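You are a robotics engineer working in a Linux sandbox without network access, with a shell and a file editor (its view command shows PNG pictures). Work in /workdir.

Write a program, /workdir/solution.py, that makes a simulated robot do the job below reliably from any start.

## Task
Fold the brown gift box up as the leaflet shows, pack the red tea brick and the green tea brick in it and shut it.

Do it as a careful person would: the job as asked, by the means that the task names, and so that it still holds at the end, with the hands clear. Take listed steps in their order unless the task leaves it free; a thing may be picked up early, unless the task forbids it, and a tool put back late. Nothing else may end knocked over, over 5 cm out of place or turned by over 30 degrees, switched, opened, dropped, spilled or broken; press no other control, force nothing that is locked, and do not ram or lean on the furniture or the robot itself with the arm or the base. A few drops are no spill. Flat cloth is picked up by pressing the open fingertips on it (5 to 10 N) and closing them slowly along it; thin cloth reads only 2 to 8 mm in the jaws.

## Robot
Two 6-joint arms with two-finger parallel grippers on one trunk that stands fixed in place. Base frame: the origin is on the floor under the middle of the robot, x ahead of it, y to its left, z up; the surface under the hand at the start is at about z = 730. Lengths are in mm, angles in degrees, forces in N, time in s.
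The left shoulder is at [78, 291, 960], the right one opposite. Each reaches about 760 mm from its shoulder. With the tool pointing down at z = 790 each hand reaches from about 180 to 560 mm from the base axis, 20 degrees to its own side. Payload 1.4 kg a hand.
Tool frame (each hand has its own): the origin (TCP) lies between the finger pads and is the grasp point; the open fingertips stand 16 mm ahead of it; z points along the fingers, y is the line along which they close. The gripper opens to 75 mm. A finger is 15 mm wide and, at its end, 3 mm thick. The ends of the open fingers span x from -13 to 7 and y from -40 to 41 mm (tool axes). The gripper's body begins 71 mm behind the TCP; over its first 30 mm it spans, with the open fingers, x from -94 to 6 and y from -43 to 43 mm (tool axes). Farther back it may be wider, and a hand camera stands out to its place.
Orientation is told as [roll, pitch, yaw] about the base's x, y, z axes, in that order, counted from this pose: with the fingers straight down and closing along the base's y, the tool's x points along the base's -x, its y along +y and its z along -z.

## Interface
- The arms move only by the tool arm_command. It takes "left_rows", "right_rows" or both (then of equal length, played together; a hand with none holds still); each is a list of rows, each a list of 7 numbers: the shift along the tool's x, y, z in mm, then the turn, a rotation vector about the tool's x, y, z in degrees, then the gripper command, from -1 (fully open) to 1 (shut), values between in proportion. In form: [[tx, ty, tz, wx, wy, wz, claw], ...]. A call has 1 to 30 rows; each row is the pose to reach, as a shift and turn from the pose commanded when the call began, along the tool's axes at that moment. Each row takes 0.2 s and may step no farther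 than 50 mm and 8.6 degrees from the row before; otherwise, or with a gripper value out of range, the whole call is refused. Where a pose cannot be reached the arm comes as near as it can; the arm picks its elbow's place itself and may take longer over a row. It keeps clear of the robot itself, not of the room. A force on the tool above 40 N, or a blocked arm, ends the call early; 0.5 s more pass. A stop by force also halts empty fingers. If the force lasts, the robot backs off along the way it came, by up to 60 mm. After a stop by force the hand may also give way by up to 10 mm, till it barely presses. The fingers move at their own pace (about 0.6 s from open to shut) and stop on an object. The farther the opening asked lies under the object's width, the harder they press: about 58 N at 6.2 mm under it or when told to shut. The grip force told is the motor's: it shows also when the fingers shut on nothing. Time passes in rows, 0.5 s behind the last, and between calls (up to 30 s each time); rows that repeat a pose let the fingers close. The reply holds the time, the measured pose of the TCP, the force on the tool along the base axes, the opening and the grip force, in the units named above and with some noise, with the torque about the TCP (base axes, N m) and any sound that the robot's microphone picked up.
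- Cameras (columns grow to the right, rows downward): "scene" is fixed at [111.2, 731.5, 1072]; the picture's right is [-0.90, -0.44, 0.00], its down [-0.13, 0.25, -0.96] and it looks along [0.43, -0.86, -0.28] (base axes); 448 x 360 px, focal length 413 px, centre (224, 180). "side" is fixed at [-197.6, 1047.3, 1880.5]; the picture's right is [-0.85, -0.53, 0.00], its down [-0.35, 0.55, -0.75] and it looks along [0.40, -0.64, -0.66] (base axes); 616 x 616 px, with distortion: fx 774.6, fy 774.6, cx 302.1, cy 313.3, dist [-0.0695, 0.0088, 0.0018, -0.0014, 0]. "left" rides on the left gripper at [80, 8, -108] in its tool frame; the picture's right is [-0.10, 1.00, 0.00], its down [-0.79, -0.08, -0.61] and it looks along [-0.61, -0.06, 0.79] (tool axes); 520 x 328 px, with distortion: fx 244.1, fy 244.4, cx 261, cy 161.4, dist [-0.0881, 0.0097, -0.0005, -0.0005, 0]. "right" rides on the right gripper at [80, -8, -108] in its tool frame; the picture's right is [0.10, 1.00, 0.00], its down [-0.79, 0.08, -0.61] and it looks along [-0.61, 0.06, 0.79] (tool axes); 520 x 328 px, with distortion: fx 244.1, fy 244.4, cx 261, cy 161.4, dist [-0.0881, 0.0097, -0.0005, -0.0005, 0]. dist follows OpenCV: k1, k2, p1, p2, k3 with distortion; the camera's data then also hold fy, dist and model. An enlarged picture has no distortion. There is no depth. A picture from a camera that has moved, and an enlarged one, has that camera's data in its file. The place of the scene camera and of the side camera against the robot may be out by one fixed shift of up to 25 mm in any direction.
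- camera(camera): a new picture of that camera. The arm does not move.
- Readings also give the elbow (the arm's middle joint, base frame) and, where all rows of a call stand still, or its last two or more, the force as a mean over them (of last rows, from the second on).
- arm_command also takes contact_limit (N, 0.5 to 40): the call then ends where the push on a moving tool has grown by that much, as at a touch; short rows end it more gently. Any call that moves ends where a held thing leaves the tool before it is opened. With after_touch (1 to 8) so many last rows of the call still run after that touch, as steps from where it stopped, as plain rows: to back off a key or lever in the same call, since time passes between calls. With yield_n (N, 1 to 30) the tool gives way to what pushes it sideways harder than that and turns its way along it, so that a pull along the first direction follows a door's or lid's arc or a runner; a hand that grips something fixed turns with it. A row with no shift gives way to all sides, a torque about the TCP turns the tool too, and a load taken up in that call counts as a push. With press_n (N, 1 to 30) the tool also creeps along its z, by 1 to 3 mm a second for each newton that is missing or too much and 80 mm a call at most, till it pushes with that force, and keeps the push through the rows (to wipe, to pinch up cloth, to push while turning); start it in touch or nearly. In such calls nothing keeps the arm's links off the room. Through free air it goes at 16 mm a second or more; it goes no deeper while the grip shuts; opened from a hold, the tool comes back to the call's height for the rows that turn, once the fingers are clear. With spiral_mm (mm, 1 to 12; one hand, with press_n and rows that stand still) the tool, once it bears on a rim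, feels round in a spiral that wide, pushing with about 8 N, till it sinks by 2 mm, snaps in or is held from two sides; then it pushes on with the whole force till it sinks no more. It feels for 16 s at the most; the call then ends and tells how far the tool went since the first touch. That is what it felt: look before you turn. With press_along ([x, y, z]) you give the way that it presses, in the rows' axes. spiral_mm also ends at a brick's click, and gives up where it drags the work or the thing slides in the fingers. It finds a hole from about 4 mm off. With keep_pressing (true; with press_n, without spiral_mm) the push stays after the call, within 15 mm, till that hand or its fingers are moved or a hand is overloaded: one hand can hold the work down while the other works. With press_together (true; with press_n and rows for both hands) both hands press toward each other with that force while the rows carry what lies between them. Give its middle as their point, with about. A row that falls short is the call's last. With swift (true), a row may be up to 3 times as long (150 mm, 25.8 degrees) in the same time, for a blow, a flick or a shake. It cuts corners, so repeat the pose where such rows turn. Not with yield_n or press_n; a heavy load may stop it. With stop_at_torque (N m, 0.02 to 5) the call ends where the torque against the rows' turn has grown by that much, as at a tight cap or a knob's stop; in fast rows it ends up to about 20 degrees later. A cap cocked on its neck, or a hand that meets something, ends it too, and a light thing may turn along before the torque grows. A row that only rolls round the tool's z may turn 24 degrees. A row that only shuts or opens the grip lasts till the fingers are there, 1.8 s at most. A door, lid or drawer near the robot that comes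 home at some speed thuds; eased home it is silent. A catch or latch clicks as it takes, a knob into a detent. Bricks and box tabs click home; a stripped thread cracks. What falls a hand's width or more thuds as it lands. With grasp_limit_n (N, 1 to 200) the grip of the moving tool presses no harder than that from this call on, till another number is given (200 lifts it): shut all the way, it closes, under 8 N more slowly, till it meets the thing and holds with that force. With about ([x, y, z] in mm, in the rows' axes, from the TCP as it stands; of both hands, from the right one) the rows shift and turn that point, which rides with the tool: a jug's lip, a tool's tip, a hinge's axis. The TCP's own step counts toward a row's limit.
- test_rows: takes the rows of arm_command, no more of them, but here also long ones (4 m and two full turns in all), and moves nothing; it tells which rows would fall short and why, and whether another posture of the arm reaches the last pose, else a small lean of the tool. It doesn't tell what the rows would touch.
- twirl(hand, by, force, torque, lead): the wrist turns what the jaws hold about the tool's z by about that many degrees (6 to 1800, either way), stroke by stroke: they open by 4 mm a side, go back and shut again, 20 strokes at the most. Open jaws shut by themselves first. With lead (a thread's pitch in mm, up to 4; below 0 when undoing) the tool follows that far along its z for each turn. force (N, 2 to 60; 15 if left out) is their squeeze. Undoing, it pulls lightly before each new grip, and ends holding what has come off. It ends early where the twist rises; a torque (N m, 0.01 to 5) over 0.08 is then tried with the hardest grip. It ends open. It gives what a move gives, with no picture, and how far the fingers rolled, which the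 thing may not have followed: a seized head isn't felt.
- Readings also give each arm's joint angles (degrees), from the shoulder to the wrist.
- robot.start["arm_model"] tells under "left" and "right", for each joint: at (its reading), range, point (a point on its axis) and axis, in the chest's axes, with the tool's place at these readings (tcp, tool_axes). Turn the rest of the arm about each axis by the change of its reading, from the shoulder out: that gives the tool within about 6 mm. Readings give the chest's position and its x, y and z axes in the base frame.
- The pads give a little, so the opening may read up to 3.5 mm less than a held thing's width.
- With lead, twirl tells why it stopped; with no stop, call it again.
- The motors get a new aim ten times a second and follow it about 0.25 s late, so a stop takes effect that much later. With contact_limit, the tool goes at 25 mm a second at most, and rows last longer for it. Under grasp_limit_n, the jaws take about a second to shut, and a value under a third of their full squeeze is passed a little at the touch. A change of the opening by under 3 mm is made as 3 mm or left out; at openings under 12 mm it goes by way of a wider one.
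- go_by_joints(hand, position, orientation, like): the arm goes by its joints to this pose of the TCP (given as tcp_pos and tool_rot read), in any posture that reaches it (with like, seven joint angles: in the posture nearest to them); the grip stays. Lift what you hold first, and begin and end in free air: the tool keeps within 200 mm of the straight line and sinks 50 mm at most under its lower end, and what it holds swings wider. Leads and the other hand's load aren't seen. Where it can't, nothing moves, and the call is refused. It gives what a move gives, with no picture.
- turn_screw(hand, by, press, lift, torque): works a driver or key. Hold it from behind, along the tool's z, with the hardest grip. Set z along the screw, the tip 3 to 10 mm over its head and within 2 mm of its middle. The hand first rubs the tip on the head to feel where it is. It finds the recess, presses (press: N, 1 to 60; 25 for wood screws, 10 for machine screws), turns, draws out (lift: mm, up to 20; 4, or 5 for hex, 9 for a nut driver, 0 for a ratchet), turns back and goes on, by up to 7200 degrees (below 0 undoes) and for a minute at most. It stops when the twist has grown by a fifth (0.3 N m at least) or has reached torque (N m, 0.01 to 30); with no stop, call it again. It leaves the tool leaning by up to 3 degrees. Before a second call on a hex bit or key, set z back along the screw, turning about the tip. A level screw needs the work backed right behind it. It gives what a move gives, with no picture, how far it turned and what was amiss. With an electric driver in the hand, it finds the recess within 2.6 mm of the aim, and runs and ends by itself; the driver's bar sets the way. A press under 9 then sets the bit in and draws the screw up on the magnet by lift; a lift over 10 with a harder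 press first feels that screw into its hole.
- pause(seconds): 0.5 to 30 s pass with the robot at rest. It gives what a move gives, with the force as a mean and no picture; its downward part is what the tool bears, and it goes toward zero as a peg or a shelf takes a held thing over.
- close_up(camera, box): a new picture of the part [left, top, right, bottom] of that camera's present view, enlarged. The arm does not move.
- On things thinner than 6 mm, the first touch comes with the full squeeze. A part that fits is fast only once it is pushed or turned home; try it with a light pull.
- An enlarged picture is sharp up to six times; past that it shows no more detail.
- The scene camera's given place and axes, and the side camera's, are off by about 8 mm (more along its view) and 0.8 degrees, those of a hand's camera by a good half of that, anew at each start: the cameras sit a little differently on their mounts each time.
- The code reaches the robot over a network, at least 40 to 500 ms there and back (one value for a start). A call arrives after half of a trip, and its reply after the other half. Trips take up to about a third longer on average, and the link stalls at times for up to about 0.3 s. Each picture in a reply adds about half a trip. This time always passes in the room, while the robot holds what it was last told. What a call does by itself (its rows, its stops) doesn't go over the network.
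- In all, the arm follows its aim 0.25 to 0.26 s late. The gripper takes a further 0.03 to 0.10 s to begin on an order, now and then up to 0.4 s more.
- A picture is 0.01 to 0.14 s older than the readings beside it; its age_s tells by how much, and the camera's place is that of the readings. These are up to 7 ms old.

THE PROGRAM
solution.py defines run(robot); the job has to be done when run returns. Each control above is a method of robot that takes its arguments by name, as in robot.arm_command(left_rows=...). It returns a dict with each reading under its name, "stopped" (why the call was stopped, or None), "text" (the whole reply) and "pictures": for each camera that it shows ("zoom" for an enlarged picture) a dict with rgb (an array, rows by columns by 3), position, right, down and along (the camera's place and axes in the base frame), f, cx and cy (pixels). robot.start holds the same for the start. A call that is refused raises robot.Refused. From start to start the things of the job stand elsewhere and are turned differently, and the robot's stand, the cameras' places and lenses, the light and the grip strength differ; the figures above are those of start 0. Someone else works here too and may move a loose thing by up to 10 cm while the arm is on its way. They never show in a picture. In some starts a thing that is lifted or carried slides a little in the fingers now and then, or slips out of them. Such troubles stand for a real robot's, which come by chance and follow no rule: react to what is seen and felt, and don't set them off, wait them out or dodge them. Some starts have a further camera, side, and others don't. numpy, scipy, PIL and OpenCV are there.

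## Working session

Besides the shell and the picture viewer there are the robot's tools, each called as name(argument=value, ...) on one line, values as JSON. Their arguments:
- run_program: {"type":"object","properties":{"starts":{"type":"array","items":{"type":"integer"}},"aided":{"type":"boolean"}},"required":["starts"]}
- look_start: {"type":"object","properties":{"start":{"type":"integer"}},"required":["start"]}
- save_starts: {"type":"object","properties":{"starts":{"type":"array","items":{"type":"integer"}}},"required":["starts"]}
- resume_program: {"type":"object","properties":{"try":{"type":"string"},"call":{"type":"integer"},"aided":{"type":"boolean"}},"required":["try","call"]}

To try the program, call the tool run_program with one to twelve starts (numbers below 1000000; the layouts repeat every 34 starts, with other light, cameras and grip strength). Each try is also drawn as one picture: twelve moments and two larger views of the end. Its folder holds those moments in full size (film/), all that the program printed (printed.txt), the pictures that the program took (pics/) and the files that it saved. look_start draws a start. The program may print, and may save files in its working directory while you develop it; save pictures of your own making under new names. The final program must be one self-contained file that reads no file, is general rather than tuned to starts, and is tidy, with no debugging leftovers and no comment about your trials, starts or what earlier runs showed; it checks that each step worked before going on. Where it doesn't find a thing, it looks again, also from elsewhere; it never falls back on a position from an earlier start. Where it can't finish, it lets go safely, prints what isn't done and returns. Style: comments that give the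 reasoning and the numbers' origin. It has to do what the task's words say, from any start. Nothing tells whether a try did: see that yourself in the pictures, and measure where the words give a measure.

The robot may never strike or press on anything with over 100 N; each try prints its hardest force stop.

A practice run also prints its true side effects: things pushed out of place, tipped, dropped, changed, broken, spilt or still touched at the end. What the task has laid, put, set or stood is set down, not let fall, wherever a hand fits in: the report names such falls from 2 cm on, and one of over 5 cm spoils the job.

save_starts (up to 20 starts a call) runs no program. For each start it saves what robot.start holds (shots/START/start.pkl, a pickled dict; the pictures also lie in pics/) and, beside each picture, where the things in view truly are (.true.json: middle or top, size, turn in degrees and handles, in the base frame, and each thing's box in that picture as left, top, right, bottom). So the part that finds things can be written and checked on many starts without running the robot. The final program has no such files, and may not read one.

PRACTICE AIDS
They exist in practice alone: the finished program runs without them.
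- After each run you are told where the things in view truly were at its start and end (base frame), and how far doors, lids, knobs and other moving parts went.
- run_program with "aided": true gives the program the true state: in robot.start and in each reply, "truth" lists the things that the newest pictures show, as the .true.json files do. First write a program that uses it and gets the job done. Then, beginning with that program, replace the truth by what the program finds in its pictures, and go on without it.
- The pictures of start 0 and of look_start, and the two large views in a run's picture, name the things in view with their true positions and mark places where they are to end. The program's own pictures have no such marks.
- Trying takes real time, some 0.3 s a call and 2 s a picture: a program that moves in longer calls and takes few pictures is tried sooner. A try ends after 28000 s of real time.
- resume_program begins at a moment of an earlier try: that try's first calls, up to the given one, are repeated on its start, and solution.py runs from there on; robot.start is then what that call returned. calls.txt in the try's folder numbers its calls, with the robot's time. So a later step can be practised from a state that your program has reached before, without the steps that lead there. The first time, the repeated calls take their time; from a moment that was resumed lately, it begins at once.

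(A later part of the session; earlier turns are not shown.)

```bash
cd /workdir; wc -l src/* dev/*.py
```

```text
   135 src/a_geom.py
   107 src/b_arm.py
   367 src/c_see.py
   206 src/d_rig.py
    99 src/e_plan.py
   604 src/f_work.py
   104 src/g_pack.py
    60 src/h_job.py
    80 dev/dbg.py
    21 dev/e1.py
    17 dev/e10.py
    20 dev/e2.py
    20 dev/e3.py
    19 dev/e4.py
    20 dev/e5.py
    38 dev/e6.py
    64 dev/e7.py
    16 dev/e8.py
    23 dev/e9.py
    71 dev/f1.py
    31 dev/kin.py
    87 dev/lib0.py
   108 dev/lib1.py
    30 dev/model.py
    15 dev/mont.py
    18 dev/off.py
     8 dev/reach.py
    28 dev/tips.py
    76 dev/vis0.py
    11 dev/x1.py
    22 dev/x2.py
    11 dev/x3.py
     8 dev/x4.py
  2544 total
```

```bash
cd /workdir; cat src/a_geom.py src/b_arm.py
```

```text
import itertools
import re

import cv2
import numpy as np
from scipy.ndimage import map_coordinates
from scipy.optimize import least_squares
from scipy.spatial import cKDTree
from scipy.spatial.transform import Rotation

inv = np.linalg.inv
X, Y, Z = np.eye(3)


def vec(*a):
    return np.array(a, float)


def cos(deg):
    return np.cos(np.radians(deg))


def sin(deg):
    return np.sin(np.radians(deg))


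def wrap(deg):
    return (deg + 180) % 360 - 180


def unit(v):
    return v / np.maximum(np.linalg.norm(v, axis=-1, keepdims=True), 1e-9)


def rot(axis, deg):
    x, y, z = axis
    K = np.array([[0, -z, y], [z, 0, -x], [-y, x, 0]])
    return np.eye(3) + sin(deg) * K + (1 - cos(deg)) * K @ K


def pose(R=np.eye(3), p=(0, 0, 0)):
    M = np.eye(4)
    M[:3, :3], M[:3, 3] = R, p
    return M


def planar(x, y, heading, z=0.0):
    return pose(rot(Z, heading), (x, y, z))


def heading(M):
    return np.degrees(np.arctan2(M[1, 0], M[0, 0]))


def carry(M, P):
    """Points P, given in the frame M, in M's parent frame."""
    return np.asarray(P) @ M[:3, :3].T + M[:3, 3]


def about(point, R):
    return pose(R, point - R @ point)


def shifted(M, d):
    return pose(p=d) @ M


def from_rotvec(w):
    return Rotation.from_rotvec(w).as_matrix()


def rotvec(R):
    return Rotation.from_matrix(R).as_rotvec()


def between(A, B, t):
    """The pose a share t of the straight way from A to B."""
    turn = rotvec(A[:3, :3].T @ B[:3, :3])
    return pose(A[:3, :3] @ from_rotvec(turn * t), A[:3, 3] + (B[:3, 3] - A[:3, 3]) * t)


# ---------------------------------------------------------------- the box
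# Box frame: origin on the table under the middle of the base, x toward the lid, z up.
# Outlines and creases are the blank's own measures in mm, as it lies flat.
CARD = 2.8


def _mirrored(half):
    return half + [(x, -y) for x, y in half[::-1]]


def _panels():
    """name: (parent, point on the crease, crease axis, outline)"""
    out = {
        'base': (None, None, None, _mirrored([(-66.6, 81.5), (66.7, 81.5)])),
        'front wall': ('base', (-66.6, 0), Y, _mirrored([(-105.6, 82.4), (-66.6, 82.2)])),
        'wall top': ('front wall', (-105.6, 0), Y, _mirrored([(-112.3, 79.3), (-105.6, 79.3)])),
        'inner wall': ('wall top', (-112.3, 0), Y, _mirrored(
            [(-149.7, 27.5), (-152.7, 29.5), (-152.7, 61), (-149.7, 63), (-149.7, 76.5), (-112.3, 78.9)])),
        'back wall': ('base', (66.7, 0), -Y, _mirrored([(66.7, 82.5), (105.7, 82.5)])),
        'lid': ('back wall', (105.7, 0), -Y, _mirrored([(105.7, 77.5), (228.3, 77.5)])),
        'lid flap': ('lid', (228.3, 0), -Y, _mirrored([(228.3, 72), (259, 61)])),
    }
    for side, s in (('left', 1), ('right', -1)):
        for name, parent, point, axis, outline in (
            (' side', 'base', (0, 81.5 * s), X * s, [(-63.5, 81.5), (-63.5, 120.8), (63.5, 120.8), (63.5, 81.5)]),
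            (' front ear', side + ' side', (-63.2, 0), Y,
             [(-63.2, 84.5), (-113.3, 84.5), (-113.3, 109.5), (-94, 119), (-63.2, 119)]),
            (' back ear', side + ' side', (63.2, 0), -Y,
             [(63.2, 119), (89, 119), (109.5, 109.5), (109.5, 84.5), (63.2, 84.5)]),
            (' lid wing', 'lid', (0, 77 * s), X * s,
             [(112, 77), (114, 86), (118, 91.5), (131, 101), (146, 108.3), (210, 108.3), (221.5, 77)]),
        ):
            out[side + name] = (parent, point, axis, [(x, y * s) for x, y in outline][::s])
    return out


PANELS = _panels()
HINGES = [name for name in PANELS if name != 'base']


def panel_frames(angles):
    """For each panel the motion that takes it from the flat blank to its folded place."""
    frames = {'base': np.eye(4)}
    for name in HINGES:
        parent, point, axis, _ = PANELS[name]
        frames[name] = frames[parent] @ about(vec(*point, CARD / 2), rot(axis, angles.get(name, 0)))
    return frames


def box_corners(angles):
    frames = panel_frames(angles)
    return np.vstack([carry(frames[n], [(x, y, CARD / 2) for x, y in PANELS[n][3]]) for n in PANELS])


# ---------------------------------------------------------------- the arms
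# Link lengths and joint ranges are those of robot.start["arm_model"]: a yaw joint, three
# parallel pitch joints, and two wrist joints that meet in one point.
HANDS = ('left', 'right')
SIGN = {'left': 1, 'right': -1}
OTHER = {'left': 'right', 'right': 'left'}
UPPER, FORE, LINK, ELBOW_BEND = 264.0, 252.2, 73.7, 13.8
WRIST = vec(-44, 0, -166.6)
JOINT_LOW = vec(-148, -88, -999, -88, 2, -118)
JOINT_HIGH = vec(173, 118, 175, 88, 178, 118)
STIFFNESS = vec(250, 400, 200, 25, 25, 8.5)  # N m / rad: motor torque over each joint's lag
DOWN = np.diag([-1.0, 1.0, -1.0])  # tool axes with the fingers straight down
TIP = 16.0  # the fingertips lie this far ahead of the TCP


def shoulder(hand):
    return vec(60, 300 * SIGN[hand], 960)


def tool_at(point, R, side=0.0):
    """The tool pose with axes R whose fingertip, `side` mm along the tool's y, is at point."""
    return pose(R, np.asarray(point, float) - R @ vec(0, side, TIP))


def solve_arm(hand, M):
    """Joint angles, slack (degrees to the nearest limit) and link points for a stack of tool poses."""
    R = M[..., :3, :3]
    wrist = M[..., :3, 3] + R @ WRIST
    d = wrist - shoulder(hand)
    out = unit(d * vec(1, 1, 0))
    across = np.cross(Z, out)
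    pitch = np.arctan2((R[..., 2] * out).sum(-1), R[..., 2, 2]) % (2 * np.pi)
    link = np.sin(pitch)[..., None] * out + np.cos(pitch)[..., None] * Z
    normal = np.cross(across, link)
    top, root = wrist - LINK * link, shoulder(hand) + 20 * out
    r, u = ((top - root) * out).sum(-1), (top - root)[..., 2]
    span = np.hypot(r, u)
    bend = np.arccos(np.clip((span ** 2 - UPPER ** 2 - FORE ** 2) / (2 * UPPER * FORE), -1, 1))
    lift = np.arctan2(r, u) - np.arctan2(FORE * np.sin(bend), UPPER + FORE * np.cos(bend))
    q = np.degrees(np.stack([
        -SIGN[hand] * np.arctan2(d[..., 1], d[..., 0]), lift, bend, pitch - lift - bend,
        np.arcsin(np.clip((R[..., 2] * across).sum(-1), -1, 1)),
        np.arctan2((R[..., 1] * normal).sum(-1), (R[..., 0] * normal).sum(-1))], -1))
    q = q + vec(0, 0, ELBOW_BEND, -ELBOW_BEND, 90, 0)
    slack = np.minimum(np.minimum(q - JOINT_LOW, JOINT_HIGH - q).min(-1), (UPPER + FORE - span) / 2)
    elbow = root + UPPER * (np.sin(lift)[..., None] * out + np.cos(lift)[..., None] * Z)
    return q, slack, np.stack([root, elbow, top, wrist, wrist - 55 * normal], -2)


def forward(hand, q):
    """Tool pose, joint axes and joint points for joint angles as solve_arm gives them."""
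    out = vec(cos(q[0]), -SIGN[hand] * sin(q[0]), 0)
    across = np.cross(Z, out)

    def way(deg):
        return sin(deg) * out + cos(deg) * Z

    root = shoulder(hand) + 20 * out
    elbow = root + UPPER * way(q[1])
    top = elbow + FORE * way(q[1] + q[2] - ELBOW_BEND)
    link = way(q[1] + q[2] + q[3])
    wrist = top + LINK * link
    normal = np.cross(across, link)
    z = sin(q[4]) * link - cos(q[4]) * across
    x = cos(q[5]) * normal - sin(q[5]) * np.cross(z, normal)
    R = np.c_[x, np.cross(z, x), z]
    return (pose(R, wrist - R @ WRIST), np.array([-SIGN[hand] * Z, across, across, across, -normal, -z]),
            np.array([shoulder(hand), root, elbow, top, wrist, wrist]))


def loaded(hand, M, force):
    """What to command so that the soft arm rests at M while its fingertips push with force."""
    if not np.any(force):
        return M
    q = solve_arm(hand, M)[0]
    rest, axes, points = forward(hand, q)
    torque = (axes * np.cross((carry(M, TIP * Z) - points) / 1000, force)).sum(1)
    return forward(hand, q + np.degrees(torque / STIFFNESS))[0] @ inv(rest) @ M


# The gripper as balls in the tool frame: x, y (for each side), z, radius, rides on a finger.
_GRIPPER = np.array([(x, s * y, z, r, s * rides) for s in (1, -1) for x, y, z, r, rides in (
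    (-4, 2, -8, 11, 1), (-10, 5, -34, 16, 1), (-36, 5, -32, 14, 1), (-10, 9, -58, 16, 1), (-80, 9, -62, 16, 1),
    (-16, 20, -74, 23, 0), (-46, 20, -74, 23, 0), (-76, 20, -74, 23, 0))] + [
    (-45, 0, -115, 34, 0), (-45, 0, -150, 34, 0), (-45, 0, -180, 34, 0),
    (85, 0, -123, 25, 0), (45, 0, -120, 12, 0), (15, 0, -120, 12, 0)], float)
# The links as balls: weights of (shoulder, elbow, forearm's end, wrist, wrist motor), radius.
_LINKS = np.array([(0, 0, 0, 0, 1, 38), (0, 0, .5, .5, 0, 38), (0, 0, 1, 0, 0, 42), (0, .25, .75, 0, 0, 40),
                   (0, .5, .5, 0, 0, 40), (0, .75, .25, 0, 0, 40), (0, 1, 0, 0, 0, 50)], float)
RADII = np.r_[_GRIPPER[:, 3], _LINKS[:, 5]]


def arm_balls(hand, M, width):
    """Slack and ball centres (base frame) for a stack of tool poses and jaw widths."""
    _, slack, points = solve_arm(hand, M)
    local = _GRIPPER[:, :3] + np.asarray(width, float)[..., None, None] / 2 * _GRIPPER[:, 4:] * Y
    gripper = local @ np.swapaxes(M[..., :3, :3], -1, -2) + M[..., None, :3, 3]
    return slack, np.concatenate([gripper, _LINKS[:, :5] @ points], -2)


def gap_between(a, b):
    """Least gap between each arm posture of the stack a and all postures of the stack b."""
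    b, rb = b.reshape(-1, 3), np.tile(RADII, b.size // (3 * len(RADII)))
    d = np.sqrt(np.maximum((a * a).sum(-1)[..., None] + (b * b).sum(-1) - 2 * a @ b.T, 0))
    return (d - RADII[:, None] - rb).min((-1, -2))
```

```bash
cd /workdir; cat src/c_see.py
```

```text
# ---------------------------------------------------------------- pictures
TABLE = 730.0
BRICK = vec(85, 48, 22)
# Corners of one finger (y counted outward from its pad) and of the gripper's body, tool frame.
FINGER = np.array([(6.5, 0, 16), (6.5, 3, 16), (-6, 0, 16), (-6, 3, 16), (6.5, 7, -11), (6.5, 27, -55),
                   (6.5, 27, -72), (6.5, 0, -72), (-45, 0, -33), (-80, 0, -60), (-40, 27, -72)], float)
BODY = np.array([(x, y, z) for x in (6, -98) for y in (-43, 43) for z in (-62, -80)], float)


def blur(image, sigma):
    return cv2.GaussianBlur(image.astype('f4'), (0, 0), sigma)


def sample(image, uv):
    return map_coordinates(image, np.moveaxis(uv[..., ::-1], -1, 0), order=1, mode='nearest')


def grown(mask, px):
    return cv2.dilate(mask.astype('u1'), cv2.getStructuringElement(cv2.MORPH_ELLIPSE, (2 * px + 1,) * 2)) > 0


class Picture:
    """An undistorted picture; `place` is the camera's pose, `pivot` the point its error turns about."""

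    def __init__(self, data, viewer):
        self.viewer, rgb = viewer, data['rgb']
        self.f, self.centre = data['f'], vec(data['cx'], data['cy']) - 0.5
        if data.get('dist') is not None:
            K = np.array([[self.f, 0, self.centre[0]], [0, data.get('fy', self.f), self.centre[1]], [0, 0, 1]])
            self.f *= 0.93  # a little wider, to keep what the barrel distortion draws in
            flat = np.array([[self.f, 0, self.centre[0]], [0, self.f, self.centre[1]], [0, 0, 1]])
            maps = cv2.initUndistortRectifyMap(K, vec(*data['dist']), None, flat, rgb.shape[1::-1], cv2.CV_32FC1)
            self.hidden = cv2.remap(np.ones(rgb.shape[:2], 'u1'), *maps, cv2.INTER_NEAREST) == 0
            rgb = cv2.remap(rgb, *maps, cv2.INTER_CUBIC, borderMode=cv2.BORDER_REPLICATE)
        else:
            self.hidden = np.zeros(rgb.shape[:2], bool)
        self.rgb = rgb
        axes = Rotation.from_matrix(np.c_[data['right'], data['down'], data['along']]).as_matrix()
        self.place = pose(axes, data['position'])
        self.pivot = self.place[:3, 3]
        # Ratios of the colour channels do not change in a shadow.
        logs = np.log(blur(rgb, 0.8) + 6)
        self.light = logs.mean(2)
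        self.warm, self.ruddy = logs[..., 0] - logs[..., 2], logs[..., 0] - logs[..., 1]

    def project(self, camera, P):
        local = carry(inv(camera), P)
        return self.centre + self.f * local[..., :2] / np.maximum(local[..., 2:], 1e-3), local[..., 2]

    def rays(self, camera, uv):
        return np.concatenate([(uv - self.centre) / self.f, np.ones(uv.shape[:-1] + (1,))], -1) @ camera[:3, :3].T

    def on_level(self, camera, uv, z):
        rays = self.rays(camera, uv)
        return camera[:3, 3] + rays * (z - camera[2, 3]) / np.minimum(rays[..., 2:], -1e-3)

    def grid(self, step):
        rows, columns = self.hidden.shape
        return np.stack(np.meshgrid(np.arange(2, columns - 2, step), np.arange(2, rows - 2, step)), -1).reshape(-1, 2)

    def shows(self, uv, depth):
        rows, columns = self.hidden.shape
        inside = (uv > 2).all(-1) & (uv < (columns - 3, rows - 3)).all(-1) & (depth > 20)
        cell = np.clip(uv, 0, (columns - 1, rows - 1)).round().astype(int)
        return inside & ~self.hidden[cell[..., 1], cell[..., 0]]

    def hide_fingers(self, tool, width):
        mask = np.zeros(self.hidden.shape, 'u1')
        for part in [(FINGER + Y * width / 2) * vec(1, s, 1) for s in (1, -1)] + [BODY]:
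            uv = self.project(self.place, carry(tool, part))[0]
            cv2.fillConvexPoly(mask, cv2.convexHull(np.clip(uv, -3e4, 3e4).astype('i4')), 1)
        self.hidden |= grown(mask, int(self.f / 50))

    def hide_balls(self, camera, centres):
        mask = np.zeros(self.hidden.shape, 'u1')
        ring = np.array([(cos(a), sin(a)) for a in range(0, 360, 30)])
        for centre, radius in zip(centres, RADII):
            sight = unit(centre - camera[:3, 3])
            first = unit(np.cross(sight, camera[:3, 1]))
            uv, depth = self.project(camera, centre + (radius + 4) * ring @ [first, np.cross(sight, first)])
            if depth.min() > 10:
                cv2.fillConvexPoly(mask, cv2.convexHull(np.clip(uv, -3e4, 3e4).astype('i4')), 1)
        self.hidden |= mask > 0

    def table_tint(self):
        """The grey table's colour ratios, which tell this camera's colour cast."""
        uv = self.grid(3)
        spot = self.on_level(self.place, uv, TABLE)
        uv = uv[(abs(spot[:, 0] - 470) < 170) & (abs(spot[:, 1]) < 500) & self.shows(uv, np.full(len(uv), 99))]
        warm, ruddy = self.warm[uv[:, 1], uv[:, 0]], self.ruddy[uv[:, 1], uv[:, 0]]
        grey = abs(warm - np.percentile(warm, 20)) < 0.15
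        return np.median(warm[grey]), np.median(ruddy[grey])

    def sort_colours(self, tint):
        """Against the table, card is 0.5 warmer, the red brick 1 ruddier and the green one 0.6 less so."""
        warm, ruddy = self.warm - tint[0], self.ruddy - tint[1]
        self.bricks = {}
        for name, mask in (('red', ruddy > 0.5), ('green', (ruddy < -0.25) & (ruddy < warm - 0.1))):
            mask = cv2.morphologyEx((mask & (self.light > 2.7)).astype('u1'), cv2.MORPH_OPEN, np.ones((2, 2)))
            count, labels = cv2.connectedComponents(grown(mask, 3).astype('u1'))
            blobs = [np.argwhere((labels == i) & (mask > 0))[:, ::-1].astype('i4') for i in range(1, count)]
            self.bricks[name] = [cv2.convexHull(b)[:, 0] for b in sorted(blobs, key=len)[::-1][:4] if len(b) > 20]
        self.unseen = self.hidden.astype('u1')
        for hull in self.bricks['red'] + self.bricks['green']:
            cv2.fillConvexPoly(self.unseen, hull, 1)
        self.unseen = grown(self.unseen, 3)
        self.card = blur(np.clip((warm - 0.25) / 0.25, -1, 1), 0.7)  # 1 on card, -1 off it

    def outline(self):
        """Points on the card's outline, to a part of a pixel, and their outward normals."""
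        on = self.card > 0
        uv = np.argwhere(on & grown(~on, 1) & ~self.unseen)[:, ::-1].astype(float)
        smooth = blur(self.card, 1.2)
        normal = -unit(np.stack([sample(g, uv) for g in np.gradient(smooth)[::-1]], -1))
        inner, outer = sample(self.card, uv), sample(self.card, uv + 1.5 * normal)
        uv = uv + normal * np.clip(1.5 * inner / np.maximum(inner - outer, 1e-3), 0, 1.5)[:, None]
        clear = sample(smooth, uv - 3 * normal) - sample(smooth, uv + 3 * normal) > 1
        return uv[clear], normal[clear]


def fit_fingertips(picture, tool, width):
    """Where the tool truly is in its camera's frame, from the open fingertips' edges; and a score."""
    corners = np.array([(6.5, 7, -11), (6.5, 2.7, 14.6), (6.2, 1.9, 15.8), (6.2, 0, 15.6), (-6, 0, 15.6),
                        (-20, 0, 0.6)]) + Y * width / 2
    edges = [(a + (b - a) * (i + 0.5) / n, unit(b - a))
             for a, b, n in zip(corners, corners[1:], (14, 2, 6, 6, 8)) for i in range(n)]
    slopes = np.gradient(blur(picture.light + picture.warm, 0.6))[::-1]
    told, eye = inv(picture.place) @ tool, np.eye(4)
    fingers, seen, scores = [], [], []
    for mirror in (vec(1, 1, 1), vec(1, -1, 1)):
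        P, along = np.moveaxis(np.array(edges) * mirror, 1, 0)
        uv, ahead, inside = (picture.project(eye, carry(told, p))[0]
                             for p in (P, P + along, vec(0, width / 2 + 0.3, 3) * mirror))
        normal = unit((ahead - uv)[:, ::-1] * (1, -1))
        normal *= np.sign(((uv - inside) * normal).sum(1))[:, None]
        best = np.zeros(2)
        for reach, step in ((picture.f * 0.09, 1.5), (2, 0.1)):
            shifts = np.stack(np.meshgrid(*[np.arange(-reach, reach, step)] * 2), -1).reshape(-1, 2) + best
            rise = sum(sample(slope, uv + shifts[:, None]) * normal[:, i] for i, slope in enumerate(slopes))
            score = (np.sign(rise) * np.sqrt(abs(rise))).mean(1)
            best = shifts[score.argmax()]
        fingers.append(P)
        seen.append(uv.mean(0) + best)
        scores.append(score.max())
    middle = carry(told, np.mean(fingers, (0, 1)))

    def moved(x):
        return shifted(about(middle, rot(Z, x[3])) @ told, x[:3])

    fit = least_squares(lambda x: (picture.project(eye, carry(moved(x), fingers))[0].mean(1) - seen).ravel(),
                        np.zeros(4))
    return moved(fit.x), min(scores)


def fit_brick(picture, camera, hull, floor):
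    """Pose of a brick that lies flat at height `floor` and whose outline is `hull`; and the misfit in mm."""
    ways = np.array([(cos(a), sin(a)) for a in range(0, 360, 10)])
    reach = hull @ ways.T
    # Where something hides the brick, the hull only tells how far it reaches at the least.
    whole = picture.shows(hull[reach.argmax(0)] + 4 * ways, np.full(len(ways), 99))
    corners = np.array(list(itertools.product((-0.48, 0.48), (-0.47, 0.47), (0.05, 0.95)))) * BRICK  # rounded
    guess = picture.on_level(camera, (hull.min(0) + hull.max(0)) / 2, floor + BRICK[2] / 2)
    scale = picture.project(camera, guess)[1] / picture.f

    def misfit(x):
        uv = picture.project(camera, carry(planar(*x, floor), corners))[0]
        over = ((uv @ ways.T).max(0) - reach.max(0)) * scale
        return np.where(whole, over, np.minimum(over, 0.05 * over))

    fit = min((least_squares(misfit, (*guess[:2], turn), loss='soft_l1', max_nfev=25) for turn in (0, 60, 120)),
              key=lambda f: f.cost)
    return planar(*fit.x, floor), np.sqrt(np.mean(fit.fun ** 2)) + 6 * max(0, 0.75 - whole.mean())


# ---------------------------------------------------------------- following the box
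def _blank_samples():
    """A map of the blank's panels in half-millimetre cells, and points along each panel's rim."""
    cells = np.full((520, 880), -1, 'i1')
    rims = []
    for index, (_, _, _, outline) in enumerate(PANELS.values()):
        corners = np.array(outline, float)
        cv2.fillPoly(cells, [((corners + (170, 130)) * 2).round().astype('i4')], index)
        after = np.roll(corners, -1, 0)
        sense = np.sign((corners[:, 0] * after[:, 1] - corners[:, 1] * after[:, 0]).sum())
        for a, b in zip(corners, after):
            count, along = int(np.linalg.norm(b - a) / 4), unit(b - a)
            rims += [(*(a + (b - a) * (i + 0.5) / count), 0, *(sense * along[::-1] * (1, -1)), 0, index)
                     for i in range(count if count > 1 else 0)]
    rims = np.array(rims)
    return cells, rims[:, :3], rims[:, 3:6], rims[:, 6].astype(int)


CELLS, RIM, RIM_OUT, RIM_PANEL = _blank_samples()
NAMES = list(PANELS)


def carried_by(hinge, name):
    return name is not None and (name == hinge or carried_by(hinge, PANELS[name][0]))


CARRIES = np.array([[carried_by(hinge, name) for hinge in HINGES] for name in NAMES])


def cast(frames, origin, rays):
    """For each ray, the multiple of its length at which it first meets one of the panels."""
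    nearest = np.full(len(rays), np.inf)
    for name, frame in frames.items():
        start, way = carry(inv(frame), origin), rays @ frame[:3, :3]
        for face in (0, CARD):
            t = (face - start[2]) / np.where(abs(way[:, 2]) < 1e-9, 1e-9, way[:, 2])
            cell = np.clip((start[:2] + t[:, None] * way[:, :2] + (170, 130)) * 2 + 0.5, 0, (879, 519)).astype(int)
            hit = (CELLS[cell[:, 1], cell[:, 0]] == NAMES.index(name)) & (t > 0)
            nearest = np.where(hit, np.minimum(nearest, t), nearest)
    return nearest


class Tracker:
    """A Kalman filter over the box's place, its creases' angles and the pose error of each viewer.

    A hand truly lies millimetres and degrees from its reading, so a picture tells only where the
    box is against that hand. The filter shares each surprise out between box and hand.
    """
    BOX = slice(0, 3)
    VIEWER = {'left': slice(3, 9), 'right': slice(9, 15), 'scene': slice(15, 21)}
    CREASE = {name: 21 + i for i, name in enumerate(HINGES)}

    def __init__(self):
        self.x = np.zeros(21 + len(HINGES))
        spread = [50, 50, 20] + ([8] * 3 + [3] * 3) * 2 + [15] * 3 + [1] * 3 + [0.3] * len(HINGES)
        self.P = np.diag(np.square(spread))

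    def box(self):
        return planar(*self.x[self.BOX], TABLE)

    def angles(self):
        return {name: self.x[i] for name, i in self.CREASE.items()}

    def angle(self, name):
        return self.x[self.CREASE[name]]

    def frames(self, **changed):
        return {name: self.box() @ M for name, M in panel_frames({**self.angles(), **changed}).items()}

    def error(self, viewer):
        e = self.x[self.VIEWER[viewer]]
        return from_rotvec(np.radians(e[3:])), e[:3]

    def camera(self, picture):
        R, d = self.error(picture.viewer)
        return shifted(about(picture.pivot, R) @ picture.place, d)

    def loosen(self, part, mm, deg):
        index = np.arange(len(self.x))[part]
        self.P[index, index] += np.square([mm, mm, deg] if part == self.BOX else [mm] * 3 + [deg] * 3)

    def expect(self, name, angle, spread):
        i = self.CREASE[name]
        self.P[i], self.P[:, i] = 0, 0
        self.x[i], self.P[i, i] = angle, spread ** 2

    def rim(self):
        """Points along each panel's rim in the base frame, with the ways out of the panel and off its inner face."""
        own = np.array(list(self.frames().values()))[RIM_PANEL]
        return (np.einsum('nij,nj->ni', own[:, :3, :3], RIM) + own[:, :3, 3],
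                np.einsum('nij,nj->ni', own[:, :3, :3], RIM_OUT), own[:, :3, 2])

    def _edges(self, picture):
        """The model's rim points that should show against the background, with their Jacobian."""
        camera, frames = self.camera(picture), self.frames()
        eye, (P, out, up) = camera[:3, 3], self.rim()
        from_above, from_outside = ((eye - P) * up).sum(1) > 0, ((eye - P) * out).sum(1) > 0
        P = P + CARD * up * (from_above != from_outside)[:, None]  # the cut's edge that makes the outline
        across = unit(np.cross(P - eye, np.cross(up, out)))
        across *= np.sign((across * (out + up * np.where(from_above != from_outside, 1, -1)[:, None])).sum(1))[:, None]
        uv, depth = picture.project(camera, P)
        keep = picture.shows(uv, depth)
        for px in (2, 6):
            keep[keep] = np.isinf(cast(frames, eye, (P + across * (depth * px / picture.f)[:, None] - eye)[keep]))
        P, uv, depth, across = P[keep], uv[keep], depth[keep], across[keep]
        normal = unit((across @ camera[:3, :3])[:, :2])
        pull = np.c_[normal, -((uv - picture.centre) * normal).sum(1) / picture.f] @ camera[:3, :3].T
        pull *= (picture.f / depth)[:, None]  # pixels along the normal for each mm that the point moves

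        def turning(point):
            return np.radians(np.cross(P - point, pull))

        J = np.zeros((len(P), len(self.x)))
        J[:, self.BOX] = np.c_[pull[:, :2], turning(self.box()[:3, 3])[:, 2]]
        J[:, self.VIEWER[picture.viewer]] = -np.c_[pull, turning(picture.pivot)]
        for i, name in enumerate(HINGES):
            parent, point, axis, _ = PANELS[name]
            swing = turning(carry(frames[parent], (*point, CARD / 2))) @ frames[parent][:3, :3] @ axis
            J[:, self.CREASE[name]] = swing * CARRIES[RIM_PANEL[keep], i]
        return uv, normal, J

    def fit(self, picture):
        """Draws the model's outline onto the picture's. Returns the share of it that was met."""
        seen, seen_normal = picture.outline()
        if len(seen) < 30:
            return 0.0
        tree = cKDTree(np.c_[seen, 25 * seen_normal])
        prior, known = self.x.copy(), inv(self.P)
        for share in 0.7 ** np.arange(11):
            uv, normal, J = self._edges(picture)
            if len(uv) < 10:
                self.x = prior
                return 0.0
            near = tree.query(np.c_[uv, 25 * normal])[1]
            miss = ((seen[near] - uv) * normal).sum(1)
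            allowed = 1.2 + share * np.sqrt((J @ self.P * J).sum(1))
            weight = (1 + ((seen[near] - uv) ** 2).sum(1) / (1.5 * allowed) ** 2) ** -2
            weight *= (seen_normal[near] * normal).sum(1) > 0.8
            # Neighbouring points err alike, so each counts as if it were 2 pixels uncertain.
            gained = J.T * weight / (2 + 0.3 * (allowed - 1.2)) ** 2
            total = known + gained @ J
            self.x = self.x + np.linalg.solve(total, gained @ miss - known @ (self.x - prior))
        self.P = inv(total)
        return float((weight > 0.25).mean())

    def scan(self, picture, name, choices):
        """How many pixels disagree with the model for each choice of one crease's angle."""
        camera, uv = self.camera(picture), picture.grid(3)
        uv = uv[~picture.unseen[uv[:, 1], uv[:, 0]]]
        rays, card = picture.rays(camera, uv), picture.card[uv[:, 1], uv[:, 0]]
        moving = [n for n in NAMES if carried_by(name, n)]
        free = np.isinf(cast({n: M for n, M in self.frames().items() if n not in moving}, camera[:3, 3], rays))
        costs = []
        for choice in choices:
            frames = self.frames(**{name: choice})
            costs.append(-card[free][np.isfinite(cast({n: frames[n] for n in moving}, camera[:3, 3], rays[free]))].sum())
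        return np.array(costs) - min(costs)

    def search(self, pictures, headings):
        """Box poses (x, y, heading), best first, at which the model covers most card seen from above."""
        cell, half = 6.0, 46
        xs, ys = np.arange(120, 820, cell), np.arange(-500, 500, cell)
        floor = np.stack(np.meshgrid(xs, ys, [TABLE + CARD], indexing='ij'), -1)[:, :, 0]
        patch = np.stack(np.meshgrid(*[np.arange(-half, half + 1) * cell] * 2, [CARD], indexing='ij'), -1).reshape(-1, 3)
        views = []
        for picture in pictures:
            camera = self.camera(picture)
            uv, depth = picture.project(camera, floor)
            views.append((camera[:3, 3], sample(picture.card * ~picture.unseen, uv) * picture.shows(uv, depth)))
        here, found = vec(*self.x[:2], TABLE), []
        for turn in headings:
            frames = {n: planar(*here[:2], turn, TABLE) @ M for n, M in panel_frames(self.angles()).items()}
            score = 0
            for eye, view in views:
                shadow = np.isfinite(cast(frames, eye, here + patch - eye)).reshape(2 * half + 1, -1)
                score = score + cv2.filter2D(view.astype('f4'), -1, shadow.astype('f4'), borderType=cv2.BORDER_CONSTANT)
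            i, j = np.unravel_index(score.argmax(), score.shape)
            found.append((-score[i, j], xs[i], ys[j], turn))
        return [vec(*f[1:]) for f in sorted(found)]

    def find(self, pictures, headings):
        """Finds the box anew. Its two ends look alike, so the best few unlike headings are all fitted."""
        before, tried = (self.x.copy(), self.P.copy()), []
        for guess in self.search(pictures, headings):
            if len(tried) < 3 and all(abs(wrap(guess[2] - other[1][2])) > 15 for other in tried):
                self.x, self.P = before[0].copy(), before[1].copy()
                self.x[self.BOX], self.P[self.BOX], self.P[:, self.BOX] = guess, 0, 0
                self.loosen(self.BOX, 15, 5)
                tried.append((np.mean([self.fit(picture) for picture in pictures]), self.x, self.P))
        met, self.x, self.P = max(tried, key=lambda t: t[0])
        return met
```

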